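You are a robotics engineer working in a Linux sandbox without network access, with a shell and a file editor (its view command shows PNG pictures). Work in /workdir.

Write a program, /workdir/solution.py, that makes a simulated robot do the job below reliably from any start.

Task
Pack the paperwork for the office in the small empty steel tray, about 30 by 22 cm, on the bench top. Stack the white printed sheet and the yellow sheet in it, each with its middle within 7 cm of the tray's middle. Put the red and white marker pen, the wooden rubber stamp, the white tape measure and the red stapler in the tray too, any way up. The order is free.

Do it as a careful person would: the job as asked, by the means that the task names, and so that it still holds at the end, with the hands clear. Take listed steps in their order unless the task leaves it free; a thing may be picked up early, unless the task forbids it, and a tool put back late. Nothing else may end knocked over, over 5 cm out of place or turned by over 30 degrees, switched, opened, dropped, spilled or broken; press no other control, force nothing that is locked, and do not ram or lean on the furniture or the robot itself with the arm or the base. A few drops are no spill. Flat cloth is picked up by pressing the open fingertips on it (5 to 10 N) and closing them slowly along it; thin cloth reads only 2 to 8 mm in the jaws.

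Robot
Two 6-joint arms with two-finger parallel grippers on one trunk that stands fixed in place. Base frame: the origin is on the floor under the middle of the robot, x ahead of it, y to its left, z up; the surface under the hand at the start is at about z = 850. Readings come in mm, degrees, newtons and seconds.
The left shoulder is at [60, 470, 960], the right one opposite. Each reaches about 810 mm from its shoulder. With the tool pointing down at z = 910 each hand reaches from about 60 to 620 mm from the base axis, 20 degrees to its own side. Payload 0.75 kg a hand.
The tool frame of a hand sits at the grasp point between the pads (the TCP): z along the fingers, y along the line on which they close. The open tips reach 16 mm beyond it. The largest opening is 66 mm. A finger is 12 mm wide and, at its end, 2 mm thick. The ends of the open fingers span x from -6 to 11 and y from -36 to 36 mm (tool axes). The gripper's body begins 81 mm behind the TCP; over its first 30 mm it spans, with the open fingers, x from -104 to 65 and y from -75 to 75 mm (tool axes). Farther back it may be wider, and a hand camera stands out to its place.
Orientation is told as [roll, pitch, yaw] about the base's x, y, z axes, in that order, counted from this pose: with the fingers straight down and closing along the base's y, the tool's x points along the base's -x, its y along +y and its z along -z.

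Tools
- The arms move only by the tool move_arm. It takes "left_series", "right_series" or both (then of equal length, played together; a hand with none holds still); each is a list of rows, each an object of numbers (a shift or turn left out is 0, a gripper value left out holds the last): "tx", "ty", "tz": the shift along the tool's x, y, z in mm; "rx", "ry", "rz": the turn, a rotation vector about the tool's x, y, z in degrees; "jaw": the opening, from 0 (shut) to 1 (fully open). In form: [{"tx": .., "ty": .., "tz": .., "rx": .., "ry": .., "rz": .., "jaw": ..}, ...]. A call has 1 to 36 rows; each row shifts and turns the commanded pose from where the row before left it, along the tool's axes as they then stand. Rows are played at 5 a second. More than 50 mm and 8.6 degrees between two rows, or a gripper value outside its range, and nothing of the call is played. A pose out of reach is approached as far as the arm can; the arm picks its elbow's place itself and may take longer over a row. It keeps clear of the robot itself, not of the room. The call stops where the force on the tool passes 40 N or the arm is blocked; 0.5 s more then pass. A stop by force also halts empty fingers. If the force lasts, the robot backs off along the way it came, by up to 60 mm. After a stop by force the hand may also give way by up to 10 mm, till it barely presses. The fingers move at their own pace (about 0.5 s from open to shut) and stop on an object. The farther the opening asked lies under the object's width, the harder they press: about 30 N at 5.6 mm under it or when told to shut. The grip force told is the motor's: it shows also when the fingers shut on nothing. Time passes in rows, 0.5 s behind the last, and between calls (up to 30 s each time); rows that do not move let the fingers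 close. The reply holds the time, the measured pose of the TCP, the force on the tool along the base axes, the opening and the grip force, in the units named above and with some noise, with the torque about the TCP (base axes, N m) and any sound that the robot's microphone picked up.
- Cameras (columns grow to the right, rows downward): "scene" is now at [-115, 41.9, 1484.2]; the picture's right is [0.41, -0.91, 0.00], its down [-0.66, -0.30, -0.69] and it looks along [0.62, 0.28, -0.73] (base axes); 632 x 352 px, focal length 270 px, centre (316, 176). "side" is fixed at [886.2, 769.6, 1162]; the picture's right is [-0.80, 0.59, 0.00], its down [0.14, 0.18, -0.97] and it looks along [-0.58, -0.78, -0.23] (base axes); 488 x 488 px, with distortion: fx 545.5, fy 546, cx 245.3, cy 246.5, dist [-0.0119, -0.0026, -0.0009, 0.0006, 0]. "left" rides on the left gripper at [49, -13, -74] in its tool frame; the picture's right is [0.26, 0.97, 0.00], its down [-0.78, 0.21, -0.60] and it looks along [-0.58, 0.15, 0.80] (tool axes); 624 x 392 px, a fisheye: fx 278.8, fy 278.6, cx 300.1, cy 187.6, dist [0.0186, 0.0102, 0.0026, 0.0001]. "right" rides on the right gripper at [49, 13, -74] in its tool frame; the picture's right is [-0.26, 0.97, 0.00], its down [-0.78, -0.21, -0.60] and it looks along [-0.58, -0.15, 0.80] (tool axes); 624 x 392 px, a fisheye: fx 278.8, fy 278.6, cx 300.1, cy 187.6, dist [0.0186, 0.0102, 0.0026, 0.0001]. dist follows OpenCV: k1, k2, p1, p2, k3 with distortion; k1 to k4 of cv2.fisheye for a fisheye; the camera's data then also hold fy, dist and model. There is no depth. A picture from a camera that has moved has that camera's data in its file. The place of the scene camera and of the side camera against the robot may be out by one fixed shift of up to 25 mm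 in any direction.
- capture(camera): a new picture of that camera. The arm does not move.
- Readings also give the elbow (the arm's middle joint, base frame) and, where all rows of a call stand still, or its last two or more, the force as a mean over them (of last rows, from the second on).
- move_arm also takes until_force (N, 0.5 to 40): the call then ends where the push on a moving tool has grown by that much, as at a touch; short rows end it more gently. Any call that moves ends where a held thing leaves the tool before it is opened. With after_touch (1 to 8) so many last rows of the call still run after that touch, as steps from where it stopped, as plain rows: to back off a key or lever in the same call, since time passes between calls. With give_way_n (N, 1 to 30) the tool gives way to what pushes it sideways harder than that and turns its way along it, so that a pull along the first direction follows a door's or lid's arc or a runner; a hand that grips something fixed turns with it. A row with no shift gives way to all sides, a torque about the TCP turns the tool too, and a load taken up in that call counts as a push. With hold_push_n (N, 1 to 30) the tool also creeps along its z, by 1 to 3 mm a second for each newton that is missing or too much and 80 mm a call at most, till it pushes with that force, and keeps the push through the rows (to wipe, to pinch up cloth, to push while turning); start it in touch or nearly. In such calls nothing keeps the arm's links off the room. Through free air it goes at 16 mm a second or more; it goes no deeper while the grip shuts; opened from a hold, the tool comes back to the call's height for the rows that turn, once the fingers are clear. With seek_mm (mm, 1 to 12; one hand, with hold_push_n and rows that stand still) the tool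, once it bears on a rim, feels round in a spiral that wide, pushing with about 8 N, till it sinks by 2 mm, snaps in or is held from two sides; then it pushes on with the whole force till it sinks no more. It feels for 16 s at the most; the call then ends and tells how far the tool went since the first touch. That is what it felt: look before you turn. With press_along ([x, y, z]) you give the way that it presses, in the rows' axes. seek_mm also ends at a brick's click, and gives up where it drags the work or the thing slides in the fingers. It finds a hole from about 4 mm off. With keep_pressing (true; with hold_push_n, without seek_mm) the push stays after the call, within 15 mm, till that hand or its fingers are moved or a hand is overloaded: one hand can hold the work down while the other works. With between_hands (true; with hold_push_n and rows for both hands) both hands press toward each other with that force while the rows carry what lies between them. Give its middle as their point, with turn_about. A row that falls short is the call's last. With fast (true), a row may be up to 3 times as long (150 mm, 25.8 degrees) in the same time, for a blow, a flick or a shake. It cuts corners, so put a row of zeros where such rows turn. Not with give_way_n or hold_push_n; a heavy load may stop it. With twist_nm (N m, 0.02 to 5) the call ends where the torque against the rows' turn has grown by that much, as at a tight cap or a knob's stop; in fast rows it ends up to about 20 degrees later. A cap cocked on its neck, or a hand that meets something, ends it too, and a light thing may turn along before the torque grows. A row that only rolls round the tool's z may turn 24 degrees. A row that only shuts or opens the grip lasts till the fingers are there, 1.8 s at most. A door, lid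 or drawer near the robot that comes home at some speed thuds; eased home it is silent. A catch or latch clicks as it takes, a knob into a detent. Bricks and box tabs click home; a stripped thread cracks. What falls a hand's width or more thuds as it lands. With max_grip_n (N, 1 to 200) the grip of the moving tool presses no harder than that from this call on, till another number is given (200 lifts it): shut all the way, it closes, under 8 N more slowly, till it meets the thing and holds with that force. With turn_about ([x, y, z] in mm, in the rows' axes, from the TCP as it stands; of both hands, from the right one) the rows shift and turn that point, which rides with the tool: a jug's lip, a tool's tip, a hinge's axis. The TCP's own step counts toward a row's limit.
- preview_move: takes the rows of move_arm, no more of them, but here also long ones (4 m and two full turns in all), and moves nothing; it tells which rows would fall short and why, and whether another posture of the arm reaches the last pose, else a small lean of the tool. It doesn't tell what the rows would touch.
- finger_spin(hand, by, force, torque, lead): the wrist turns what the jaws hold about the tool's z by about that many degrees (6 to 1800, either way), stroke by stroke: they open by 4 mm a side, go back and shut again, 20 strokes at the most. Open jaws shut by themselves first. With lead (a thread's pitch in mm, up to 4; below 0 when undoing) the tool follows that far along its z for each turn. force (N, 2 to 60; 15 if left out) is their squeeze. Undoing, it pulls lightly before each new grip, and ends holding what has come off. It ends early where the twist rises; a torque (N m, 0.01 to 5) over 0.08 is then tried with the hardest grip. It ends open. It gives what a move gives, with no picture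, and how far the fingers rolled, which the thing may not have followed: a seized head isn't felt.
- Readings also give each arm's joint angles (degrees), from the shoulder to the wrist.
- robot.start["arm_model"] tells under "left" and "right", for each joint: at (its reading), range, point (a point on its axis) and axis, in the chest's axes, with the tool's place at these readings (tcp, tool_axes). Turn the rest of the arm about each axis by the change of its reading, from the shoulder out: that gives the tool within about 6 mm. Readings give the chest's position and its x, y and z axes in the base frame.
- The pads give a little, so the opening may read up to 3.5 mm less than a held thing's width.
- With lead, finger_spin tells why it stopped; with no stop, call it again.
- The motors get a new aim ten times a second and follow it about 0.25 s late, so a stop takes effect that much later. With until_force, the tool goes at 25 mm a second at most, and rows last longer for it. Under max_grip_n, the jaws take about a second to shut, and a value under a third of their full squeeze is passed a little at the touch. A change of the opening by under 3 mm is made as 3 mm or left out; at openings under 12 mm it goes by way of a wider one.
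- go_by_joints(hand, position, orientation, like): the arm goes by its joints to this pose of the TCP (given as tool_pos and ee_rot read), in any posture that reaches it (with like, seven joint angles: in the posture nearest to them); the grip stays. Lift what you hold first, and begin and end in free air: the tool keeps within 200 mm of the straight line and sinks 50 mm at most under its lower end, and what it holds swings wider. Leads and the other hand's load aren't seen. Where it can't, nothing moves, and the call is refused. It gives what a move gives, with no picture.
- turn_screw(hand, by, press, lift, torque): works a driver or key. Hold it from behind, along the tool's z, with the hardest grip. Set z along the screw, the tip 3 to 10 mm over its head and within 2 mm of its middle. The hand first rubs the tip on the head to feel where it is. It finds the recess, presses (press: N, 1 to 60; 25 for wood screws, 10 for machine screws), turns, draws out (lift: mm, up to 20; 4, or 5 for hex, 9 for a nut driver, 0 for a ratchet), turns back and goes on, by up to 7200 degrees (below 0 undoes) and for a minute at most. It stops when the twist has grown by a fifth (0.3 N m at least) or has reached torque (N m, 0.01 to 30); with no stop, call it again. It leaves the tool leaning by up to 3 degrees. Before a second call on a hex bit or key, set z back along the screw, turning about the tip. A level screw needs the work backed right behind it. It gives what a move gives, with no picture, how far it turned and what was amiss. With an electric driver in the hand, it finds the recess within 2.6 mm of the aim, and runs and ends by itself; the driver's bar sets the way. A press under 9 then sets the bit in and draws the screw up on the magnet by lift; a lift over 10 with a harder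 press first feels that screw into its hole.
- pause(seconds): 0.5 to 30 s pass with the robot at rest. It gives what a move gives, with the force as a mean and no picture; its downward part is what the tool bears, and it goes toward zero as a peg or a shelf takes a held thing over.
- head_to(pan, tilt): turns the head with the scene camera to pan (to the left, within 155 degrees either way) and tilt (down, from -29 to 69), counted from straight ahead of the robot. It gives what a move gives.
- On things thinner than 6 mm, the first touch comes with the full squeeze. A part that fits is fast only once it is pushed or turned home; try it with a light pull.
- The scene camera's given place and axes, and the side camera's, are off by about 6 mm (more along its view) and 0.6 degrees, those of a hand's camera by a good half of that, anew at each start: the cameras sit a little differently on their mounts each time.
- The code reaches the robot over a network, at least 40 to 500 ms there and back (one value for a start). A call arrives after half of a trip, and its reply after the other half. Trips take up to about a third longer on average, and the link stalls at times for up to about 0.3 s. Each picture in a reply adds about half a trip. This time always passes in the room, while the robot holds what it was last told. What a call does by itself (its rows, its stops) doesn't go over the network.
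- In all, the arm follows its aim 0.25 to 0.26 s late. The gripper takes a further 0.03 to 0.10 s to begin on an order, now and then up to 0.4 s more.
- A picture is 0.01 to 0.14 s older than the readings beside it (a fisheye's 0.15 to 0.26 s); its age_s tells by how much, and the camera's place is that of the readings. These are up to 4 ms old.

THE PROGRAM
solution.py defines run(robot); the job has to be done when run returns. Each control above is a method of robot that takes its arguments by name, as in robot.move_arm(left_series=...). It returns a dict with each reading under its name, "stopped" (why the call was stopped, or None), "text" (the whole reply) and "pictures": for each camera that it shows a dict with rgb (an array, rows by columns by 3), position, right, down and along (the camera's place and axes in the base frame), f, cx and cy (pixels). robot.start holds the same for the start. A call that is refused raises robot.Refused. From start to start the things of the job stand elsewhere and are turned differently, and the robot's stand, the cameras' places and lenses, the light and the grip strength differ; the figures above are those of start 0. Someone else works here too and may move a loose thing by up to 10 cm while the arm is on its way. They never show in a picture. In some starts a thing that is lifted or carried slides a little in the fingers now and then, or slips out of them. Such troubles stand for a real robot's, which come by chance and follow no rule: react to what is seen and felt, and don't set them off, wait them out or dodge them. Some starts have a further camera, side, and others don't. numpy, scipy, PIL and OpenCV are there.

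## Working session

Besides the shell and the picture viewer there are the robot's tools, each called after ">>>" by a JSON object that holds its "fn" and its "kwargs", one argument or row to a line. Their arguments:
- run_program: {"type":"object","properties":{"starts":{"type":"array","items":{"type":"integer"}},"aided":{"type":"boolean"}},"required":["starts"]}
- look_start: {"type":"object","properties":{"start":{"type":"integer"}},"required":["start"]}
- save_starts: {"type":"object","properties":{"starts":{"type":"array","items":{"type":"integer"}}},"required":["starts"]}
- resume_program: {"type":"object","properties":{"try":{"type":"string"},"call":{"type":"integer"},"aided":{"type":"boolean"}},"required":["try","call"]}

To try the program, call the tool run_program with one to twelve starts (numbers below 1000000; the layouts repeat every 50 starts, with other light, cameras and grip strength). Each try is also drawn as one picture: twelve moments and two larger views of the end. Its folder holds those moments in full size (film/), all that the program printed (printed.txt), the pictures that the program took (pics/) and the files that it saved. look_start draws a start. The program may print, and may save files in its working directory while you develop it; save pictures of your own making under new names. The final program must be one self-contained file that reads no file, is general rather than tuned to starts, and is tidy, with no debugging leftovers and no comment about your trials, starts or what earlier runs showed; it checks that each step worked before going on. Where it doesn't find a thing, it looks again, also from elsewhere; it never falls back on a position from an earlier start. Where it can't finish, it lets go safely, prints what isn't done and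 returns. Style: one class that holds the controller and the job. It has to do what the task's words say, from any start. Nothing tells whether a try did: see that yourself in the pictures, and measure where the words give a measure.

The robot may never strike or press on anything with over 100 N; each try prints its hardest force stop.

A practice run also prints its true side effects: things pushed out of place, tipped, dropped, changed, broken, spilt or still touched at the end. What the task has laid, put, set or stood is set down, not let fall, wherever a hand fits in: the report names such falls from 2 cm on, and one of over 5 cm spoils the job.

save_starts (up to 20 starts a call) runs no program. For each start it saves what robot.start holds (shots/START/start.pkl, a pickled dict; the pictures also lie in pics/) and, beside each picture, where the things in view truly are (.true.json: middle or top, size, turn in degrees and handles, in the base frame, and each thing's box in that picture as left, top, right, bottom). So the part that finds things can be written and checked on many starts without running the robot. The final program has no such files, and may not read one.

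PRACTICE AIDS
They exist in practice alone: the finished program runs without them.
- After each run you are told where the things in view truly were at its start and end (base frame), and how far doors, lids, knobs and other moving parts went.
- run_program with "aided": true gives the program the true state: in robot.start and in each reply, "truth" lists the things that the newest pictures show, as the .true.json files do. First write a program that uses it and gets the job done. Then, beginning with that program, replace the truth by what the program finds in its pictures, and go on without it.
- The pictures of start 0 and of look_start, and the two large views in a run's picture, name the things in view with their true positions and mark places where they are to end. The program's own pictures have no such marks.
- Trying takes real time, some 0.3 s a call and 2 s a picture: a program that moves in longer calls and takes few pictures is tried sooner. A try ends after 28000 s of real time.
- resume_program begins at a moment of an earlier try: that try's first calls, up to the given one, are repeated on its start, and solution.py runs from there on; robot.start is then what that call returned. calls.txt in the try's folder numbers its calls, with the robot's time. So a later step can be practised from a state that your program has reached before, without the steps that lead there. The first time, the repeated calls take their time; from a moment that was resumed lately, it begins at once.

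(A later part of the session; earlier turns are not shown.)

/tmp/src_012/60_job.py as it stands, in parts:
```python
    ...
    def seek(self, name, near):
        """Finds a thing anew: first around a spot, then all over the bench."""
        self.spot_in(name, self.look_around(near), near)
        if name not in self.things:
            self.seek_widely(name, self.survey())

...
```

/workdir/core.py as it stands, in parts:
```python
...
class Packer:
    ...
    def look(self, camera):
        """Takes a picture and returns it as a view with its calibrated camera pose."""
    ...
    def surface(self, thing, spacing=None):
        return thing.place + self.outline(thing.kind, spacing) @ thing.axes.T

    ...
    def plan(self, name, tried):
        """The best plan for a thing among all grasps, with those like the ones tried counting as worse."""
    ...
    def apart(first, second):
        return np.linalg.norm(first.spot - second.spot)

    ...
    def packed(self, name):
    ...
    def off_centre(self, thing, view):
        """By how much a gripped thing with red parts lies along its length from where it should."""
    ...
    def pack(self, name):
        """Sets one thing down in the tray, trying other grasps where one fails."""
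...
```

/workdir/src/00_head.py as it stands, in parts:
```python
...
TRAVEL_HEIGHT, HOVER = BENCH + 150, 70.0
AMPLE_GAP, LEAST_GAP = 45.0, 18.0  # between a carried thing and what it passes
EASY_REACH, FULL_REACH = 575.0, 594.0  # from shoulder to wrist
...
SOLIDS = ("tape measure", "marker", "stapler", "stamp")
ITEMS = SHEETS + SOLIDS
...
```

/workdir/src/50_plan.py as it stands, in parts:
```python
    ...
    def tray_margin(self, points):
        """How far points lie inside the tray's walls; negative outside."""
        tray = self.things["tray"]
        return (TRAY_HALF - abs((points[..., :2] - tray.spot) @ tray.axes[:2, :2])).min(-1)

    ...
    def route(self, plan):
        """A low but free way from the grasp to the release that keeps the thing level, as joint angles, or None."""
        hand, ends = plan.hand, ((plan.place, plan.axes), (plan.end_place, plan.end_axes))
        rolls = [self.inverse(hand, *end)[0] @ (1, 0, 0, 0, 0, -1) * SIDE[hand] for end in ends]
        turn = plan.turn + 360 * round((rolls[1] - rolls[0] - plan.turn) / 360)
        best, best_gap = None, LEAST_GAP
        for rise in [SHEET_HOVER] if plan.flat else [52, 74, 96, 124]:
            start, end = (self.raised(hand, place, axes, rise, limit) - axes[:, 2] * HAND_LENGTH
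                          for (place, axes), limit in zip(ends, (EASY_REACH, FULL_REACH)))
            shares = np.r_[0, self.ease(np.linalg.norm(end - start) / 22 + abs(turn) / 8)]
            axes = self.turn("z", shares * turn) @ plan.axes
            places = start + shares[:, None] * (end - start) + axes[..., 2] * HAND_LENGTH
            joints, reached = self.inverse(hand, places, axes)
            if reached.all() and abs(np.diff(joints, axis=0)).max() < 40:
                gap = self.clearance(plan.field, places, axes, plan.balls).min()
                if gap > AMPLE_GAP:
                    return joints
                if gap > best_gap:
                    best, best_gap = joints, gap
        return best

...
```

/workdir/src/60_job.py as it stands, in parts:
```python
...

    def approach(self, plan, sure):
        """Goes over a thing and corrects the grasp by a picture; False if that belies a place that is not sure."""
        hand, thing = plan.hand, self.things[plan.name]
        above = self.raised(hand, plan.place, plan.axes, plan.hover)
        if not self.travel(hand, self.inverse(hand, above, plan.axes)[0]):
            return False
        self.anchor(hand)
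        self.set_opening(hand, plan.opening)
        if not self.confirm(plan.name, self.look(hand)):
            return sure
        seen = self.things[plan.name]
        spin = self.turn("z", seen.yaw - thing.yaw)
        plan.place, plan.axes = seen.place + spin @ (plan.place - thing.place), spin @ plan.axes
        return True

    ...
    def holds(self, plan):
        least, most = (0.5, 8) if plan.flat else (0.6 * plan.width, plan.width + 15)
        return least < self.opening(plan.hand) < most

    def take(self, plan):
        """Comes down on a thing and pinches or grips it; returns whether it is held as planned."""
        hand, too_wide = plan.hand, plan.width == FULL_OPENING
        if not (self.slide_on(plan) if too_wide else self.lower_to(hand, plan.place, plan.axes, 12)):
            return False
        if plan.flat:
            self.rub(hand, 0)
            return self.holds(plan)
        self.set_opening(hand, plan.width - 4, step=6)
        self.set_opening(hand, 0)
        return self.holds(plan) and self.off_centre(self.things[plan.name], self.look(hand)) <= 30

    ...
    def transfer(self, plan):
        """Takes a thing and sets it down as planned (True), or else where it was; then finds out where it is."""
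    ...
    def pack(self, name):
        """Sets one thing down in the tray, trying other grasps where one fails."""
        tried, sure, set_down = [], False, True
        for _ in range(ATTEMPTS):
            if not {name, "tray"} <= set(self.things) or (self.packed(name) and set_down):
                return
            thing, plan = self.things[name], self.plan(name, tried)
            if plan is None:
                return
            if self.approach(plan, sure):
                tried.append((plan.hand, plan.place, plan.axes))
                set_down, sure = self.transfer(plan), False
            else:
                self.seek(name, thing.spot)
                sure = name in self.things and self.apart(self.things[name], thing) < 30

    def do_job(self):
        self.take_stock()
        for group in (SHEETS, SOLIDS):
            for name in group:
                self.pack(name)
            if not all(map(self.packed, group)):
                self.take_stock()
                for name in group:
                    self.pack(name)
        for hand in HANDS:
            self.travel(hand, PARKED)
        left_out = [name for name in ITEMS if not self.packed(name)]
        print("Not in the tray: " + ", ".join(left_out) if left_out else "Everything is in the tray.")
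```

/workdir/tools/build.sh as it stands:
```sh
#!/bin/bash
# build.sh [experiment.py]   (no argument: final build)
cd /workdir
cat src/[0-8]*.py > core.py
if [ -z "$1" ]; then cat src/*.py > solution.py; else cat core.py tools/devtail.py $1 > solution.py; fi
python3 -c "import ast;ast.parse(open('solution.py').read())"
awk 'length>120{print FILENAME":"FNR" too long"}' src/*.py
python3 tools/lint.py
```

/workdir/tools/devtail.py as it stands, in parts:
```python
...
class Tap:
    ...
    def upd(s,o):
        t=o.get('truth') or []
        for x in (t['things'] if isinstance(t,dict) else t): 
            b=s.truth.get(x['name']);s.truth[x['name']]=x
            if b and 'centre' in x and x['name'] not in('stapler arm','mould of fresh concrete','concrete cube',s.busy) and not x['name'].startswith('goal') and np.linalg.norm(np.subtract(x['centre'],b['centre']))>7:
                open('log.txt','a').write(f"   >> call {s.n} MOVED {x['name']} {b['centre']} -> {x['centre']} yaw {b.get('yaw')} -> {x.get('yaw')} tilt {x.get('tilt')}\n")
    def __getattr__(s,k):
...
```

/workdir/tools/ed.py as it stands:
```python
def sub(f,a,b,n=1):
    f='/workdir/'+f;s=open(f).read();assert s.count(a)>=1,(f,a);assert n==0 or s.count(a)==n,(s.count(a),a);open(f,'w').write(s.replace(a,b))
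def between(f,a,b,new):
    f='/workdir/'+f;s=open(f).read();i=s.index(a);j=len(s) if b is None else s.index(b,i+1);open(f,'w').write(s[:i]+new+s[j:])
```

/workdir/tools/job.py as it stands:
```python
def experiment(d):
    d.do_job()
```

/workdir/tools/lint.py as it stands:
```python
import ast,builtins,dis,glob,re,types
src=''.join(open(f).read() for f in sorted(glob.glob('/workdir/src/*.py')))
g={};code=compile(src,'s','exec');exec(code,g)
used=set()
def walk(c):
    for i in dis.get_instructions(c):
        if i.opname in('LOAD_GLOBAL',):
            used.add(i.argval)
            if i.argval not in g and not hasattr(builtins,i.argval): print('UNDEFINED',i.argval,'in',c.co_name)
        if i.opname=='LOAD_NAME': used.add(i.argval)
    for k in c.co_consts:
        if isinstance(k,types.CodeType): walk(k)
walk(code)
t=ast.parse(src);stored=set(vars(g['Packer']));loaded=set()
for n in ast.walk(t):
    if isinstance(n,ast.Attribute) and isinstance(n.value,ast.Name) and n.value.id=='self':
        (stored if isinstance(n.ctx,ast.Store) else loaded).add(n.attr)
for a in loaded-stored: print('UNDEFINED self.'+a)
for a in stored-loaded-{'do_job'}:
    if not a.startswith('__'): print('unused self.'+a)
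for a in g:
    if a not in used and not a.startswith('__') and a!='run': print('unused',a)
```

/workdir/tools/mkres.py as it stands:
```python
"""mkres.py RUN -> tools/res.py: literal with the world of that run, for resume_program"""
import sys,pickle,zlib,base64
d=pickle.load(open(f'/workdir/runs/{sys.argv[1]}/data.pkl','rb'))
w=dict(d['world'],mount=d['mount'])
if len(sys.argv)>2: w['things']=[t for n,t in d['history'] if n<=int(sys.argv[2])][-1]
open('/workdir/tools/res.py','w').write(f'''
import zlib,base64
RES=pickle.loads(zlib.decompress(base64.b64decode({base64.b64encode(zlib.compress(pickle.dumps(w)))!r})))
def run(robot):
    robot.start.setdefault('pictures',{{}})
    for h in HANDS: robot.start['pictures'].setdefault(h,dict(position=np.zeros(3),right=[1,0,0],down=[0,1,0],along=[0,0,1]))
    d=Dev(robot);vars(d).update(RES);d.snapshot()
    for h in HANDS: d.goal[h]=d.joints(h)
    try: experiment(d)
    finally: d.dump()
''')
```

View /workdir/view/m.png

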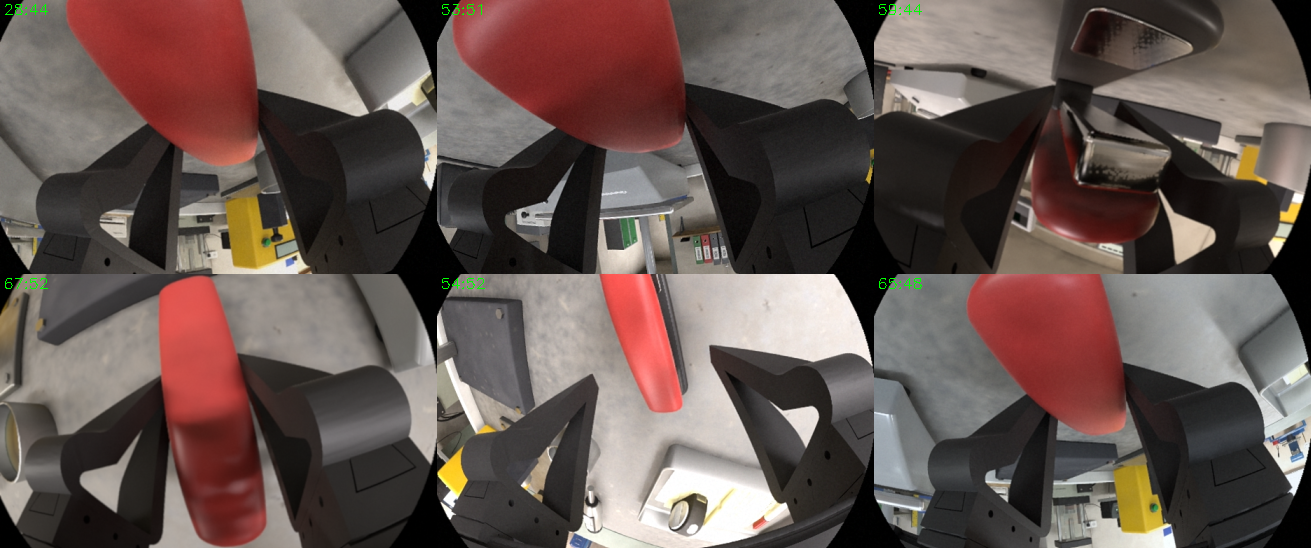

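```bash
cd /workdir && python3 - <<'E'
import sys;sys.path.insert(0,'tools')
from ed import *
f='src/60_job.py'
sub(f,'def approach(self, plan, sure):','def approach(self, plan):')
sub(f,'            return sure\n','            return plan.sure\n')
sub(f,'''        return self.holds(plan) and self.off_centre(self.things[plan.name], self.look(hand)) <= 30''','''        return self.holds(plan) and (plan.sure or self.off_centre(self.things[plan.name], self.look(hand)) <= 30)''')
between(f,'            if self.approach(plan, sure):','    def do_job','''            plan.sure = last is not None and self.apart(last, thing) < 30  # a closer look has borne out its place
            last = thing
            if self.approach(plan):
                tried.append((plan.hand, plan.place, plan.axes))
                set_down = self.transfer(plan)
            else:
                self.seek(name, thing.spot)

''')
sub(f,'tried, sure, set_down = [], False, True','tried, last, set_down = [], None, True')
E
sed -n '/def pack/,/def do_job/p' src/60_job.py; cat tools/dry.py; grep -n "approach" exp/*.py tools/*.py | grep -v res.py | cut -c1-150
```

```text
    def pack(self, name):
        """Sets one thing down in the tray, trying other grasps where one fails."""
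        tried, last, set_down = [], None, True
        for _ in range(ATTEMPTS):
            if not {name, "tray"} <= set(self.things) or (self.packed(name) and set_down):
                return
            thing, plan = self.things[name], self.plan(name, tried)
            if plan is None:
                return
            plan.sure = last is not None and self.apart(last, thing) < 30  # a closer look has borne out its place
            last = thing
            if self.approach(plan):
                tried.append((plan.hand, plan.place, plan.axes))
                set_down = self.transfer(plan)
            else:
                self.seek(name, thing.spot)

    def do_job(self):
"""dry.py RUN...: plans the whole job on the world that a run surveyed"""
import sys; sys.path.insert(0,'tools')
from off import *
cv2.setNumThreads(1)
for r in sys.argv[1:]:
    r=os.path.basename(r);d=pickle.load(open(f'runs/{r}/data.pkl','rb'));w=d['world']
    P=Packer.__new__(Packer);P.offsets=d['offsets'];P.things,P.front,P.ground=dict(d['history'][0][1]),w['front'],w['ground']
    o=r[9:];t0=time.time()
    for n in ITEMS:
        o+=f' |{n[:4]}'
        for leg in range(3):
            p=P.plan(n,[])
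            if p is None: o+=' NONE';break
            t=P.things[n];P.things[n]=P.lay(t.kind,t.attitude,p.end_spot,p.end_yaw)
            o+=f' {p.hand[0].upper()}{",".join(str(x) for x in np.trim_zeros(p.lean,"b"))} c{p.cost:.0f}'
            if p.in_tray: o+=str((p.end_spot-P.things['tray'].spot).round().astype(int)).replace('  ',' ')*(n in SOLIDS);break
    print(o,f'{time.time()-t0:.0f}s',flush=True)
exp/x3.py:10:    p=d.plan('yellow sheet',[]);d.approach(p,True);d.transfer(p)
```

```bash
cd /workdir && sed -e 's|            o+=f. {p.hand\[0\].upper()}.*|            pl,ax=P.forward(p.hand,p.route);o+=f" {p.hand[0].upper()} r{pl[0][2]-p.place[2]:.0f} g{P.clearance(p.field,pl,ax,p.balls).min():.0f}"|' -e 's|if p.in_tray: o+=.*|if p.in_tray: break|' tools/dry.py > tools/dry2.py; nproc; ls -d runs/02[5-9]* | xargs -P4 -n4 python3 tools/dry2.py
```

```text
2
30 |whit L r155 g65 |yell L r155 g65 |tape L r124 g41 |mark R r124 g60 |stap R r124 g54 |stam R r96 g55 38s
26 |whit L r155 g65 |yell L r155 g65 |tape L r96 g50 |mark R r96 g53 |stap R r124 g60 |stam R r96 g55 39s
34 |whit L r155 g65 |yell L r155 g65 |tape L r124 g60 |mark R r124 g60 |stap R r124 g60 |stam R r124 g60 39s
50 |whit L r155 g65 |yell L r155 g65 |tape L r96 g50 |mark R r96 g20 |stap L r96 g50 |stam L r96 g50 41s
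27 |whit R r155 g65 |yell L r155 g65 |tape L r96 g50 |mark R r96 g55 |stap R r124 g60 |stam R r96 g55 38s
35 |whit L r155 g65 |yell L r155 g65 |tape L r96 g50 |mark R r96 g53 |stap R r124 g60 |stam R r96 g55 38s
31 |whit L r155 g65 |yell L r155 g65 |tape L r96 g50 |mark R r124 g56 |stap R r124 g60 |stam L r96 g48 40s
51 |whit L r155 g65 |yell L r155 g65 |tape L r96 g50 |mark R r96 g53 |stap R r124 g54 |stam L r96 g51 40s
28 |whit R r155 g65 |yell L r155 g65 |tape L r96 g50 |mark R r96 g55 |stap R r124 g60 |stam R r96 g49 37s
36 |whit L r155 g65 |yell L r155 g65 |tape L r96 g50 |mark R r74 g35 |stap R r124 g52 |stam R r96 g49 38s
32 |whit L r155 g65 |yell L r155 g65 |tape L r96 g48 |mark R r96 g20 |stap R r124 g60 |stam R r96 g52 39s
54 |whit R r155 g65 |yell L r155 g65 |tape L r96 g50 |mark R r96 g55 |stap R r96 g50 |stam R r96 g50 39s
29 |whit R r155 g65 |yell L r155 g65 |tape L r96 g50 |mark R r124 g60 |stap R r96 g48 |stam R r124 g60 39s
37 |whit R r155 g65 |yell L r155 g65 |tape L r96 g50 |mark R r124 g51 |stap R r96 g54 |stam R r96 g50 42s
55 |whit L r155 g65 |yell L r155 g65 |tape L r124 g33 |mark R r96 g55 |stap R r124 g60 |stam R r124 g60 38s
33 |whit L r155 g65 |yell L r155 g65 |tape L r96 g50 |mark R r96 g53 |stap R r124 g60 |stam R r96 g51 41s
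57 |whit L r155 g65 |yell L r155 g65 |tape L r96 g50 |mark R r96 g53 |stap R r96 g55 |stam R r96 g55 44s
65 |whit R r155 g65 |yell L r155 g65 |tape L r96 g50 |mark R r124 g56 |stap R r124 g60 |stam R r96 g55 40s
58 |whit R r155 g65 |yell L r155 g65 |tape L r96 g50 |mark R r96 g53 |stap R r96 g46 |stam R r96 g50 41s
56 |whit L r155 g65 |yell L r155 g65 |tape L r124 g60 |mark R r124 g60 |stap R r124 g60 |stam R r96 g55 44s
59 |whit L r155 g65 |yell L r155 g65 |tape L r96 g50 |mark R r96 g53 |stap L r96 g49 |stam R r96 g55 41s
67 |whit R r155 g65 |yell L r155 g65 |tape L r96 g50 |mark R r96 g55 |stap R r96 g46 |stam R r96 g55 40s
61 |whit R r155 g65 |yell L r155 g65 |tape L r96 g50 |mark R r96 g55 |stap R r124 g60 |stam R r96 g54 40s
58 |whit R r155 g65 |yell L r155 g65 |tape L r96 g50 |mark R r96 g53 |stap R r96 g46 |stam R r96 g53 41s
52 |whit L r155 g65 |yell L r155 g65 |tape L r96 g50 |mark R r124 g56 |stap R r124 g60 |stam L r96 g55 31s
60 |whit L r155 g65 |yell L r155 g65 |tape L r96 g50 |mark R r96 g34 |stap R r124 g60 |stam R r96 g55 28s
62 |whit L r155 g65 |yell L r155 g65 |tape L r96 g50 |mark R r124 g60 L r96 g55 |stap R r96 g50 |stam R r52 g50 L r124 g60 39s
63 |whit R r155 g65 |yell L r155 g65 |tape L r96 g50 |mark R r96 g55 |stap R r96 g46 |stam R r96 g55 28s
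53 |whit L r155 g65 |yell L r155 g65 |tape L r96 g50 |mark R r124 g60 |stap R r124 g60 |stam R r96 g55 31s
64 |whit L r155 g65 |yell L r155 g65 |tape L r96 g47 |mark R r124 g45 |stap R r124 g60 |stam L r124 g60 26s
```

```bash
cd /workdir && python3 - <<'E'
import sys;sys.path.insert(0,'tools')
from ed import *
sub('src/00_head.py','AMPLE_GAP, LEAST_GAP = 45.0, 18.0','AMPLE_GAP, LEAST_GAP = 38.0, 18.0')
sub('src/50_plan.py','else [52, 74, 96, 124]:','else range(46, 131, 14):')
sub('src/50_plan.py','best, best_gap = joints, gap\n','best, best_gap = joints, gap + 3\n')
E
ls -d runs/029* runs/027* | xargs -P2 -n6 python3 tools/dry2.py
python3 tools/mkres.py 029_start67 177; cat > exp/x6.py <<'E'
def experiment(d):
    print([(n,d.packed(n)) for n in ITEMS], d.tray_margin(d.surface(d.things['marker'])).min())
    for n in SOLIDS: d.pack(n)
    print([(n,d.packed(n)) for n in ITEMS])
E
tools/build.sh "tools/res.py exp/x6.py"
```

```text
50 |whit L r155 g65 |yell L r155 g65 |tape L r88 g45 |mark R r102 g45 |stap L r88 g45 |stam L r88 g45 21s
58 |whit R r155 g65 |yell L r155 g65 |tape L r88 g45 |mark R r88 g45 |stap R r88 g38 |stam R r88 g40 22s
61 |whit R r155 g65 |yell L r155 g65 |tape L r88 g45 |mark R r88 g50 |stap R r102 g40 |stam R r88 g45 20s
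51 |whit L r155 g65 |yell L r155 g65 |tape L r88 g45 |mark R r88 g45 |stap R r102 g40 |stam L r88 g45 22s
54 |whit R r155 g65 |yell L r155 g65 |tape L r88 g45 |mark R r88 g50 |stap R r88 g45 |stam R r88 g40 21s
62 |whit L r155 g65 |yell L r155 g65 |tape L r88 g45 |mark R r88 g38 L r88 g45 |stap R r88 g42 |stam R r46 g50 L r102 g42 29s
55 |whit L r155 g65 |yell L r155 g65 |tape L r130 g38 |mark R r88 g50 |stap R r116 g51 |stam R r102 g50 19s
64 |whit L r155 g65 |yell L r155 g65 |tape L r88 g41 |mark R r116 g40 |stap R r88 g45 |stam L r102 g44 20s
57 |whit L r155 g65 |yell L r155 g65 |tape L r88 g45 |mark R r88 g45 |stap R r88 g45 |stam R r88 g45 20s
65 |whit R r155 g65 |yell L r155 g65 |tape L r88 g45 |mark R r116 g47 |stap R r102 g40 |stam R r88 g45 19s
59 |whit L r155 g65 |yell L r155 g65 |tape L r88 g45 |mark R r88 g45 |stap L r88 g45 |stam R r88 g45 20s
67 |whit R r155 g65 |yell L r155 g65 |tape L r88 g45 |mark R r88 g50 |stap R r88 g39 |stam R r88 g45 19s
```

>>> {"fn": "resume_program", "kwargs": {
  "try": "029_start67",
  "call": 177,
  "aided": true
}}

```text
start 67: the program ran to its end; ended at 460 s after 56 calls; force stops 0; side effects: none; picture: runs/032_start67/film.png
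truly, at the start (base frame, mm): cube test sheet middle [360.0, -190.0, 850.0], its own corners [[443.0, -92.0, 850.0], [295.0, -79.0, 850.0], [277.0, -288.0, 850.0], [425.0, -301.0, 850.0]], 100% lying open; sample tray middle [344.0, 51.0, 872.0], turned -178.0 degrees; delivery note middle [360.0, 290.0, 850.0], its own corners [[421.0, 403.0, 850.0], [274.0, 385.0, 850.0], [299.0, 177.0, 850.0], [446.0, 195.0, 850.0]], 100% lying open; marker pen middle [516.0, -422.0, 859.0], turned -135.0 degrees; rubber stamp middle [327.0, -364.0, 889.0], turned 151.0 degrees; stapler middle [670.0, -168.0, 866.0], turned -2.0 degrees; tape measure middle [518.0, 243.0, 883.0], turned 180.0 degrees; rebound hammer plunger middle [650.0, 167.0, 875.0], slid to -0.0 (shut 0.0, open 60.0); stapler arm middle [671.0, -168.0, 891.0], turned to -0.0 degrees (shut 0.0, open 9.0); mould oil pot middle [680.0, 30.0, 872.0], turned -90.0 degrees
truly, at the end (base frame, mm): cube test sheet middle [363.0, 47.0, 855.0], its own corners [[248.0, 102.0, 854.0], [273.0, -44.0, 854.0], [480.0, -6.0, 854.0], [451.0, 140.0, 854.0]], 100% lying open; sample tray middle [344.0, 51.0, 872.0], turned -178.0 degrees; delivery note middle [362.0, 53.0, 859.0], its own corners [[477.0, -4.0, 854.0], [451.0, 142.0, 855.0], [252.0, 111.0, 877.0], [269.0, -35.0, 861.0]], 100% lying open; marker pen middle [239.0, 58.0, 862.0], turned -76.0 degrees; rubber stamp middle [444.0, -15.0, 893.0], turned 180.0 degrees; stapler middle [386.0, 28.0, 872.0], turned 1.0 degrees; tape measure middle [414.0, 96.0, 888.0], turned 169.0 degrees; stapler arm middle [388.0, 27.0, 897.0], turned to -0.0 degrees (shut 0.0, open 9.0); mould oil pot middle [680.0, 30.0, 872.0], turned -90.0 degrees; rebound hammer plunger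 middle [650.0, 167.0, 875.0], slid to -0.0 (shut 0.0, open 60.0); duster middle [365.0, 715.0, 863.0], its own corners [[427.0, 787.0, 852.0], [437.0, 712.0, 856.0], [282.0, 673.0, 851.0], [316.0, 768.0, 851.0]], 36% lying open; rebound hammer middle [650.0, 320.0, 877.0], turned -90.0 degrees; ultrasonic pulse tester sliding probe middle [820.0, 144.0, 914.0], slid to 0.0 (shut 0.0, open 46.0)
truly, parts that move: rebound hammer plunger slides from 0 (shut) to 60 (open) mm: -0 at the start, -0 to -0 on the way, -0 at the end; stapler arm turns from 0 (shut) to 9 (open) degrees: -0 at the start, -0 to -0 on the way, -0 at the end; bench scale tare button slides from 0 (shut) to 2 (open) mm: -0 at the start, -0 to -0 on the way, -0 at the end; ultrasonic pulse tester sliding probe slides from 0 (shut) to 46 (open) mm: 0 at the start, 0 to 0 on the way, 0 at the end; ultrasonic pulse tester pulse button slides from 0 (shut) to 4 (open) mm: -0 at the start, -0 to -0 on the way, -0 at the end; ultrasonic pulse tester power switch turns from 0 (shut) to 60 (open) degrees: 0 at the start, 0 to 0 on the way, 0 at the end; cube height gauge jaw slides from 0 (shut) to 80 (open) mm: 0.3 at the start, 0.3 to 0.3 on the way, 0.3 at the end; tag printer lid turns from 0 (shut) to 85 (open) degrees: -0 at the start, -0 to -0 on the way, -0 at the end
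[('white sheet', np.True_), ('yellow sheet', np.True_), ('tape measure', True), ('marker', False), ('stapler', np.False_), ('stamp', np.False_)] -30.563010802298976
[('white sheet', np.True_), ('yellow sheet', np.True_), ('tape measure', True), ('marker', True), ('stapler', True), ('stamp', True)]
```

```bash
cd /workdir && sed -i 's/>> call {s.n} MOVED/>> call {s.n+1} MOVED/' tools/devtail.py && tools/build.sh tools/job.py
```

```text
(no output)
```

>>> {"fn": "run_program", "kwargs": {
  "starts": [62,66,68,69,70,71],
  "aided": true
}}

```text
start 62: the program ran to its end; ended at 516 s after 243 calls; force stops 0; side effects: none; picture: runs/033_start62/film.png
truly, at the start (base frame, mm): cube test sheet middle [410.0, -40.0, 850.0], its own corners [[493.0, 58.0, 850.0], [345.0, 71.0, 850.0], [327.0, -138.0, 850.0], [475.0, -151.0, 850.0]], 100% lying open; sample tray middle [440.0, 200.0, 872.0], turned 0.0 degrees; delivery note middle [410.0, 440.0, 850.0], its own corners [[471.0, 553.0, 850.0], [324.0, 535.0, 850.0], [349.0, 327.0, 850.0], [496.0, 345.0, 850.0]], 100% lying open; marker pen middle [518.0, -326.0, 859.0], turned -16.0 degrees; rubber stamp middle [382.0, -281.0, 889.0], turned 168.0 degrees; stapler middle [573.0, -107.0, 866.0], turned 171.0 degrees; tape measure middle [641.0, 243.0, 883.0], turned -90.0 degrees; stapler arm middle [572.0, -107.0, 891.0], turned to -0.0 degrees (shut 0.0, open 9.0)
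truly, at the end (base frame, mm): cube test sheet middle [481.0, 211.0, 856.0], its own corners [[388.0, 295.0, 854.0], [371.0, 148.0, 854.0], [577.0, 127.0, 854.0], [587.0, 273.0, 872.0]], 100% lying open; sample tray middle [440.0, 200.0, 872.0], turned 0.0 degrees; delivery note middle [463.0, 209.0, 858.0], its own corners [[567.0, 142.0, 854.0], [554.0, 289.0, 858.0], [361.0, 279.0, 854.0], [367.0, 131.0, 854.0]], 96% lying open; marker pen middle [361.0, 220.0, 863.0], turned 62.0 degrees; rubber stamp middle [542.0, 139.0, 894.0], turned -131.0 degrees; stapler middle [404.0, 182.0, 871.0], turned -135.0 degrees; tape measure middle [519.0, 230.0, 888.0], turned -95.0 degrees; probe thermometer middle [340.0, -620.0, 860.0], turned -90.0 degrees; cover meter middle [450.0, -681.0, 893.0], turned -90.0 degrees; mould of fresh concrete middle [640.0, -500.0, 906.0], turned -90.0 degrees; mould of fresh concrete middle [640.0, -670.0, 906.0], turned -90.0 degrees; stapler arm middle [403.0, 180.0, 896.0], turned to -0.0 degrees (shut 0.0, open 9.0); concrete cube middle [400.0, -850.0, 900.0], turned -90.0 degrees; rebound hammer middle [700.0, 470.0, 877.0], turned -90.0 degrees; duster middle [415.0, 865.0, 863.0], its own corners [[477.0, 937.0, 852.0], [488.0, 862.0, 856.0], [332.0, 823.0, 851.0], [366.0, 918.0, 851.0]], 36% lying open
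truly, parts that move: stapler arm turns from 0 (shut) to 9 (open) degrees: -0 at the start, -0 to -0 on the way, -0 at the end; rebound hammer plunger slides from 0 (shut) to 60 (open) mm: -0 at the start, -0 to -0 on the way, -0 at the end; ultrasonic pulse tester sliding probe slides from 0 (shut) to 46 (open) mm: 0 at the start, 0 to 0 on the way, 0 at the end; ultrasonic pulse tester power switch turns from 0 (shut) to 60 (open) degrees: 0 at the start, 0 to 0 on the way, 0 at the end; ultrasonic pulse tester pulse button slides from 0 (shut) to 4 (open) mm: -0 at the start, -0 to -0 on the way, -0 at the end; cube height gauge jaw slides from 0 (shut) to 80 (open) mm: 0.3 at the start, 0.3 to 0.3 on the way, 0.3 at the end; bench scale tare button slides from 0 (shut) to 2 (open) mm: -0 at the start, -0 to -0 on the way, -0 at the end; tag printer print button slides from 0 (shut) to 4 (open) mm: -0 at the start, -0 to -0 on the way, -0 at the end
Everything is in the tray.

start 66: the program ran to its end; ended at 387 s after 194 calls; force stops 0; side effects: none; picture: runs/033_start66/film.png
truly, at the start (base frame, mm): cube test sheet middle [410.0, -90.0, 850.0], its own corners [[493.0, 8.0, 850.0], [345.0, 21.0, 850.0], [327.0, -188.0, 850.0], [475.0, -201.0, 850.0]], 100% lying open; sample tray middle [440.0, 150.0, 872.0], turned 0.0 degrees; delivery note middle [410.0, 390.0, 850.0], its own corners [[471.0, 503.0, 850.0], [324.0, 485.0, 850.0], [349.0, 277.0, 850.0], [496.0, 295.0, 850.0]], 100% lying open; marker pen middle [514.0, -328.0, 859.0], turned 21.0 degrees; rubber stamp middle [405.0, -275.0, 889.0], turned 61.0 degrees; stapler middle [604.0, -5.0, 866.0], turned 172.0 degrees; tape measure middle [617.0, 379.0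, 883.0], turned -139.0 degrees; stapler arm middle [603.0, -5.0, 891.0], turned to -0.0 degrees (shut 0.0, open 9.0); rebound hammer plunger middle [700.0, 268.0, 875.0], slid to -0.0 (shut 0.0, open 60.0); mould oil pot middle [730.0, 130.0, 872.0], turned -90.0 degrees; rebound hammer middle [700.0, 420.0, 877.0], turned -90.0 degrees
truly, at the end (base frame, mm): cube test sheet middle [453.0, 147.0, 857.0], its own corners [[531.0, 68.0, 888.0], [565.0, 206.0, 857.0], [356.0, 227.0, 854.0], [350.0, 79.0, 854.0]], 96% lying open; sample tray middle [440.0, 150.0, 872.0], turned 0.0 degrees; delivery note middle [436.0, 156.0, 859.0], its own corners [[527.0, 86.0, 874.0], [526.0, 231.0, 855.0], [340.0, 225.0, 854.0], [350.0, 78.0, 854.0]], 89% lying open; marker pen middle [328.0, 145.0, 862.0], turned 64.0 degrees; rubber stamp middle [340.0, 68.0, 893.0], turned 1.0 degrees; stapler middle [430.0, 118.0, 876.0], turned 177.0 degrees; tape measure middle [513.0, 179.0, 888.0], turned -167.0 degrees; probe thermometer middle [340.0, -670.0, 860.0], turned -90.0 degrees; cover meter middle [450.0, -731.0, 893.0], turned -90.0 degrees; mould of fresh concrete middle [640.0, -550.0, 906.0], turned -90.0 degrees; duster middle [415.0, 815.0, 863.0], its own corners [[476.0, 887.0, 852.0], [487.0, 812.0, 856.0], [332.0, 773.0, 851.0], [366.0, 868.0, 851.0]], 36% lying open; mould of fresh concrete middle [640.0, -720.0, 906.0], turned -90.0 degrees; rebound hammer middle [700.0, 420.0, 877.0], turned -90.0 degrees; concrete cube middle [400.0, -900.0, 900.0], turned -90.0 degrees; bench scale tare button middle [744.0, -410.0, 914.0], slid to -0.0 (shut 0.0, open 2.0); stapler arm middle [426.0, 117.0, 901.0], turned to -0.0 degrees (shut 0.0, open 9.0)
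truly, parts that move: stapler arm turns from 0 (shut) to 9 (open) degrees: -0 at the start, -0 to -0 on the way, -0 at the end; rebound hammer plunger slides from 0 (shut) to 60 (open) mm: -0 at the start, -0 to -0 on the way, -0 at the end; ultrasonic pulse tester sliding probe slides from 0 (shut) to 46 (open) mm: 0 at the start, 0 to 0 on the way, 0 at the end; bench scale tare button slides from 0 (shut) to 2 (open) mm: -0 at the start, -0 to -0 on the way, -0 at the end; ultrasonic pulse tester power switch turns from 0 (shut) to 60 (open) degrees: 0 at the start, 0 to 0 on the way, 0 at the end; ultrasonic pulse tester pulse button slides from 0 (shut) to 4 (open) mm: -0 at the start, -0 to -0 on the way, -0 at the end; cube height gauge jaw slides from 0 (shut) to 80 (open) mm: 0.3 at the start, 0.3 to 0.3 on the way, 0.3 at the end; tag printer print button slides from 0 (shut) to 4 (open) mm: -0 at the start, -0 to -0 on the way, -0 at the end
Everything is in the tray.

start 68: the program ran to its end; ended at 436 s after 196 calls; force stops 0; side effects: none; picture: runs/033_start68/film.png
truly, at the start (base frame, mm): cube test sheet middle [360.0, -90.0, 850.0], its own corners [[443.0, 8.0, 850.0], [295.0, 21.0, 850.0], [277.0, -188.0, 850.0], [425.0, -201.0, 850.0]], 100% lying open; sample tray middle [390.0, 150.0, 872.0], turned 0.0 degrees; delivery note middle [360.0, 390.0, 850.0], its own corners [[421.0, 503.0, 850.0], [274.0, 485.0, 850.0], [299.0, 277.0, 850.0], [446.0, 295.0, 850.0]], 100% lying open; marker pen middle [560.0, -272.0, 859.0], turned 114.0 degrees; rubber stamp middle [367.0, -275.0, 889.0], turned -176.0 degrees; stapler middle [594.0, -118.0, 866.0], turned 23.0 degrees; tape measure middle [589.0, 212.0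, 883.0], turned 106.0 degrees; rebound hammer plunger middle [650.0, 268.0, 875.0], slid to -0.0 (shut 0.0, open 60.0); stapler arm middle [595.0, -117.0, 891.0], turned to -0.0 degrees (shut 0.0, open 9.0); mould oil pot middle [680.0, 130.0, 872.0], turned -90.0 degrees; rebound hammer middle [650.0, 420.0, 877.0], turned -90.0 degrees
truly, at the end (base frame, mm): cube test sheet middle [374.0, 153.0, 856.0], its own corners [[285.0, 235.0, 854.0], [271.0, 88.0, 854.0], [464.0, 70.0, 854.0], [479.0, 217.0, 854.0]], 95% lying open; sample tray middle [390.0, 150.0, 872.0], turned 0.0 degrees; delivery note middle [397.0, 153.0, 859.0], its own corners [[492.0, 84.0, 854.0], [483.0, 232.0, 854.0], [301.0, 221.0, 863.0], [310.0, 74.0, 860.0]], 90% lying open; marker pen middle [279.0, 138.0, 864.0], turned 101.0 degrees; rubber stamp middle [490.0, 94.0, 893.0], turned -129.0 degrees; stapler middle [362.0, 139.0, 875.0], turned 75.0 degrees; tape measure middle [465.0, 190.0, 888.0], turned 107.0 degrees; probe thermometer middle [290.0, -670.0, 860.0], turned -90.0 degrees; mould of fresh concrete middle [590.0, -550.0, 906.0], turned -90.0 degrees; cover meter middle [400.0, -731.0, 893.0], turned -90.0 degrees; mould of fresh concrete middle [590.0, -720.0, 906.0], turned -90.0 degrees; rebound hammer middle [650.0, 420.0, 877.0], turned -90.0 degrees; duster middle [365.0, 815.0, 863.0], its own corners [[426.0, 887.0, 852.0], [437.0, 812.0, 856.0], [282.0, 773.0, 851.0], [316.0, 868.0, 851.0]], 36% lying open; bench scale tare button middle [694.0, -410.0, 914.0], slid to -0.0 (shut 0.0, open 2.0); stapler arm middle [364.0, 139.0, 900.0], turned to -0.0 degrees (shut 0.0, open 9.0); concrete cube middle [350.0, -900.0, 900.0], turned -90.0 degrees
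truly, parts that move: rebound hammer plunger slides from 0 (shut) to 60 (open) mm: -0 at the start, -0 to -0 on the way, -0 at the end; stapler arm turns from 0 (shut) to 9 (open) degrees: -0 at the start, -0 to -0 on the way, -0 at the end; bench scale tare button slides from 0 (shut) to 2 (open) mm: -0 at the start, -0 to -0 on the way, -0 at the end; ultrasonic pulse tester sliding probe slides from 0 (shut) to 46 (open) mm: 0 at the start, 0 to 0 on the way, 0 at the end; ultrasonic pulse tester power switch turns from 0 (shut) to 60 (open) degrees: 0 at the start, 0 to 0 on the way, 0 at the end; ultrasonic pulse tester pulse button slides from 0 (shut) to 4 (open) mm: -0 at the start, -0 to -0 on the way, -0 at the end; cube height gauge jaw slides from 0 (shut) to 80 (open) mm: 0.3 at the start, 0.3 to 0.3 on the way, 0.3 at the end; tag printer lid turns from 0 (shut) to 85 (open) degrees: -0 at the start, -0 to -0 on the way, -0 at the end
Everything is in the tray.

start 69: the program ran to its end; ended at 418 s after 192 calls; force stops 1, the hardest at 40 N; side effects: none; picture: runs/033_start69/film.png
truly, at the start (base frame, mm): cube test sheet middle [360.0, -40.0, 850.0], its own corners [[443.0, 58.0, 850.0], [295.0, 71.0, 850.0], [277.0, -138.0, 850.0], [425.0, -151.0, 850.0]], 100% lying open; sample tray middle [390.0, 200.0, 872.0], turned 0.0 degrees; delivery note middle [360.0, 440.0, 850.0], its own corners [[421.0, 553.0, 850.0], [274.0, 535.0, 850.0], [299.0, 327.0, 850.0], [446.0, 345.0, 850.0]], 100% lying open; marker pen middle [501.0, -268.0, 859.0], turned 18.0 degrees; rubber stamp middle [332.0, -346.0, 889.0], turned 116.0 degrees; stapler middle [641.0, 0.0, 866.0], turned -173.0 degrees; tape measure middle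 [588.0, 269.0, 883.0], turned 64.0 degrees; stapler arm middle [640.0, 0.0, 891.0], turned to -0.0 degrees (shut 0.0, open 9.0); rebound hammer plunger middle [650.0, 318.0, 875.0], slid to -0.0 (shut 0.0, open 60.0); mould oil pot middle [680.0, 180.0, 872.0], turned -90.0 degrees
truly, at the end (base frame, mm): cube test sheet middle [431.0, 200.0, 855.0], its own corners [[326.0, 273.0, 854.0], [328.0, 125.0, 854.0], [535.0, 125.0, 854.0], [536.0, 273.0, 854.0]], 100% lying open; sample tray middle [390.0, 200.0, 872.0], turned 0.0 degrees; delivery note middle [413.0, 201.0, 859.0], its own corners [[526.0, 154.0, 854.0], [488.0, 297.0, 856.0], [300.0, 247.0, 855.0], [336.0, 107.0, 874.0]], 94% lying open; marker pen middle [291.0, 168.0, 863.0], turned 91.0 degrees; rubber stamp middle [490.0, 128.0, 893.0], turned 175.0 degrees; stapler middle [378.0, 231.0, 872.0], turned -135.0 degrees; tape measure middle [459.0, 226.0, 888.0], turned 45.0 degrees; probe thermometer middle [290.0, -620.0, 860.0], turned -90.0 degrees; cover meter middle [400.0, -681.0, 893.0], turned -90.0 degrees; mould of fresh concrete middle [590.0, -500.0, 906.0], turned -90.0 degrees; mould of fresh concrete middle [590.0, -670.0, 906.0], turned -90.0 degrees; stapler arm middle [376.0, 231.0, 897.0], turned to -0.0 degrees (shut 0.0, open 9.0); rebound hammer middle [650.0, 470.0, 877.0], turned -90.0 degrees; concrete cube middle [350.0, -850.0, 900.0], turned -90.0 degrees; duster middle [365.0, 865.0, 863.0], its own corners [[426.0, 937.0, 852.0], [437.0, 862.0, 856.0], [282.0, 823.0, 851.0], [316.0, 918.0, 851.0]], 36% lying open; rebound hammer plunger middle [650.0, 318.0, 875.0], slid to -0.0 (shut 0.0, open 60.0)
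truly, parts that move: stapler arm turns from 0 (shut) to 9 (open) degrees: -0 at the start, -0 to -0 on the way, -0 at the end; rebound hammer plunger slides from 0 (shut) to 60 (open) mm: -0 at the start, -0 to -0 on the way, -0 at the end; bench scale tare button slides from 0 (shut) to 2 (open) mm: -0 at the start, -0 to -0 on the way, -0 at the end; ultrasonic pulse tester sliding probe slides from 0 (shut) to 46 (open) mm: 0 at the start, 0 to 0 on the way, 0 at the end; ultrasonic pulse tester power switch turns from 0 (shut) to 60 (open) degrees: 0 at the start, 0 to 0 on the way, 0 at the end; ultrasonic pulse tester pulse button slides from 0 (shut) to 4 (open) mm: -0 at the start, -0 to -0 on the way, -0 at the end; cube height gauge jaw slides from 0 (shut) to 80 (open) mm: 0.3 at the start, 0.3 to 0.3 on the way, 0.3 at the end; tag printer print button slides from 0 (shut) to 4 (open) mm: -0 at the start, -0 to -0 on the way, -0 at the end
Everything is in the tray.

start 70: the program ran to its end; ended at 383 s after 193 calls; force stops 1, the hardest at 40 N; side effects: none; picture: runs/033_start70/film.png
truly, at the start (base frame, mm): cube test sheet middle [360.0, -90.0, 850.0], its own corners [[443.0, 8.0, 850.0], [295.0, 21.0, 850.0], [277.0, -188.0, 850.0], [425.0, -201.0, 850.0]], 100% lying open; sample tray middle [390.0, 150.0, 872.0], turned 0.0 degrees; delivery note middle [360.0, 390.0, 850.0], its own corners [[421.0, 503.0, 850.0], [274.0, 485.0, 850.0], [299.0, 277.0, 850.0], [446.0, 295.0, 850.0]], 100% lying open; marker pen middle [437.0, -290.0, 859.0], turned 16.0 degrees; rubber stamp middle [330.0, -278.0, 889.0], turned -102.0 degrees; stapler middle [522.0, -74.0, 866.0], turned -111.0 degrees; tape measure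 middle [580.0, 322.0, 883.0], turned 96.0 degrees; stapler arm middle [521.0, -75.0, 891.0], turned to -0.0 degrees (shut 0.0, open 9.0); rebound hammer plunger middle [650.0, 267.0, 875.0], slid to -0.0 (shut 0.0, open 60.0); mould oil pot middle [680.0, 130.0, 872.0], turned -90.0 degrees
truly, at the end (base frame, mm): cube test sheet middle [389.0, 152.0, 855.0], its own corners [[301.0, 241.0, 860.0], [274.0, 96.0, 854.0], [482.0, 64.0, 854.0], [501.0, 211.0, 854.0]], 100% lying open; sample tray middle [390.0, 150.0, 872.0], turned 0.0 degrees; delivery note middle [404.0, 148.0, 857.0], its own corners [[508.0, 79.0, 854.0], [498.0, 227.0, 855.0], [304.0, 221.0, 858.0], [305.0, 73.0, 856.0]], 98% lying open; marker pen middle [279.0, 135.0, 862.0], turned -77.0 degrees; rubber stamp middle [488.0, 94.0, 893.0], turned -63.0 degrees; stapler middle [347.0, 140.0, 871.0], turned -90.0 degrees; tape measure middle [460.0, 176.0, 888.0], turned 77.0 degrees; probe thermometer middle [290.0, -670.0, 860.0], turned -90.0 degrees; mould of fresh concrete middle [590.0, -550.0, 906.0], turned -90.0 degrees; cover meter middle [400.0, -731.0, 893.0], turned -90.0 degrees; mould of fresh concrete middle [590.0, -720.0, 906.0], turned -90.0 degrees; duster middle [365.0, 815.0, 863.0], its own corners [[427.0, 887.0, 852.0], [437.0, 812.0, 856.0], [282.0, 773.0, 851.0], [316.0, 868.0, 851.0]], 36% lying open; rebound hammer middle [650.0, 420.0, 877.0], turned -90.0 degrees; bench scale tare button middle [694.0, -410.0, 914.0], slid to -0.0 (shut 0.0, open 2.0); stapler arm middle [347.0, 138.0, 896.0], turned to -0.0 degrees (shut 0.0, open 9.0); concrete cube middle [350.0, -900.0, 900.0], turned -90.0 degrees
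truly, parts that move: stapler arm turns from 0 (shut) to 9 (open) degrees: -0 at the start, -0 to -0 on the way, -0 at the end; rebound hammer plunger slides from 0 (shut) to 60 (open) mm: -0 at the start, -0 to -0 on the way, -0 at the end; bench scale tare button slides from 0 (shut) to 2 (open) mm: -0 at the start, -0 to -0 on the way, -0 at the end; ultrasonic pulse tester sliding probe slides from 0 (shut) to 46 (open) mm: 0 at the start, 0 to 0 on the way, 0 at the end; ultrasonic pulse tester power switch turns from 0 (shut) to 60 (open) degrees: 0 at the start, 0 to 0 on the way, 0 at the end; ultrasonic pulse tester pulse button slides from 0 (shut) to 4 (open) mm: -0 at the start, -0 to -0 on the way, -0 at the end; cube height gauge jaw slides from 0 (shut) to 80 (open) mm: 0.3 at the start, 0.3 to 0.3 on the way, 0.3 at the end; tag printer lid turns from 0 (shut) to 85 (open) degrees: -0 at the start, -0 to -0 on the way, -0 at the end
Everything is in the tray.

start 71: the program ran to its end; ended at 389 s after 193 calls; force stops 0; side effects: none; picture: runs/033_start71/film.png
truly, at the start (base frame, mm): cube test sheet middle [410.0, -40.0, 850.0], its own corners [[493.0, 58.0, 850.0], [345.0, 71.0, 850.0], [327.0, -138.0, 850.0], [475.0, -151.0, 850.0]], 100% lying open; sample tray middle [443.0, 192.0, 872.0], turned -1.0 degrees; delivery note middle [410.0, 440.0, 850.0], its own corners [[471.0, 553.0, 850.0], [324.0, 535.0, 850.0], [349.0, 327.0, 850.0], [496.0, 345.0, 850.0]], 100% lying open; marker pen middle [418.0, -287.0, 859.0], turned -22.0 degrees; rubber stamp middle [318.0, -204.0, 889.0], turned 110.0 degrees; stapler middle [625.0, -99.0, 866.0], turned 1.0 degrees; tape measure middle [637.0, 187.0,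 883.0], turned 84.0 degrees; stapler arm middle [626.0, -99.0, 891.0], turned to -0.0 degrees (shut 0.0, open 9.0)
truly, at the end (base frame, mm): cube test sheet middle [431.0, 190.0, 856.0], its own corners [[323.0, 254.0, 854.0], [336.0, 107.0, 854.0], [542.0, 128.0, 854.0], [524.0, 275.0, 854.0]], 100% lying open; sample tray middle [443.0, 192.0, 872.0], turned -1.0 degrees; delivery note middle [430.0, 195.0, 859.0], its own corners [[531.0, 125.0, 854.0], [521.0, 273.0, 855.0], [332.0, 267.0, 855.0], [334.0, 119.0, 854.0]], 95% lying open; marker pen middle [329.0, 170.0, 862.0], turned -89.0 degrees; rubber stamp middle [544.0, 136.0, 893.0], turned -175.0 degrees; stapler middle [411.0, 165.0, 876.0], turned 44.0 degrees; tape measure middle [516.0, 220.0, 888.0], turned 88.0 degrees; probe thermometer middle [340.0, -620.0, 860.0], turned -90.0 degrees; cover meter middle [450.0, -681.0, 893.0], turned -90.0 degrees; mould of fresh concrete middle [640.0, -500.0, 906.0], turned -90.0 degrees; mould of fresh concrete middle [640.0, -670.0, 906.0], turned -90.0 degrees; concrete cube middle [400.0, -850.0, 900.0], turned -90.0 degrees; stapler arm middle [411.0, 165.0, 901.0], turned to -0.0 degrees (shut 0.0, open 9.0); rebound hammer middle [700.0, 470.0, 877.0], turned -90.0 degrees; duster middle [415.0, 865.0, 863.0], its own corners [[476.0, 937.0, 852.0], [487.0, 862.0, 856.0], [332.0, 823.0, 851.0], [366.0, 918.0, 851.0]], 36% lying open
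truly, parts that move: stapler arm turns from 0 (shut) to 9 (open) degrees: -0 at the start, -0 to -0 on the way, -0 at the end; rebound hammer plunger slides from 0 (shut) to 60 (open) mm: -0 at the start, -0 to -0 on the way, -0 at the end; ultrasonic pulse tester sliding probe slides from 0 (shut) to 46 (open) mm: 0 at the start, 0 to 0 on the way, 0 at the end; ultrasonic pulse tester power switch turns from 0 (shut) to 60 (open) degrees: 0 at the start, 0 to 0 on the way, 0 at the end; ultrasonic pulse tester pulse button slides from 0 (shut) to 4 (open) mm: -0 at the start, -0 to -0 on the way, -0 at the end; cube height gauge jaw slides from 0 (shut) to 80 (open) mm: 0.3 at the start, 0.3 to 0.3 on the way, 0.3 at the end; bench scale tare button slides from 0 (shut) to 2 (open) mm: -0 at the start, -0 to -0 on the way, -0 at the end; tag printer print button slides from 0 (shut) to 4 (open) mm: -0 at the start, -0 to -0 on the way, -0 at the end
Everything is in the tray.
```

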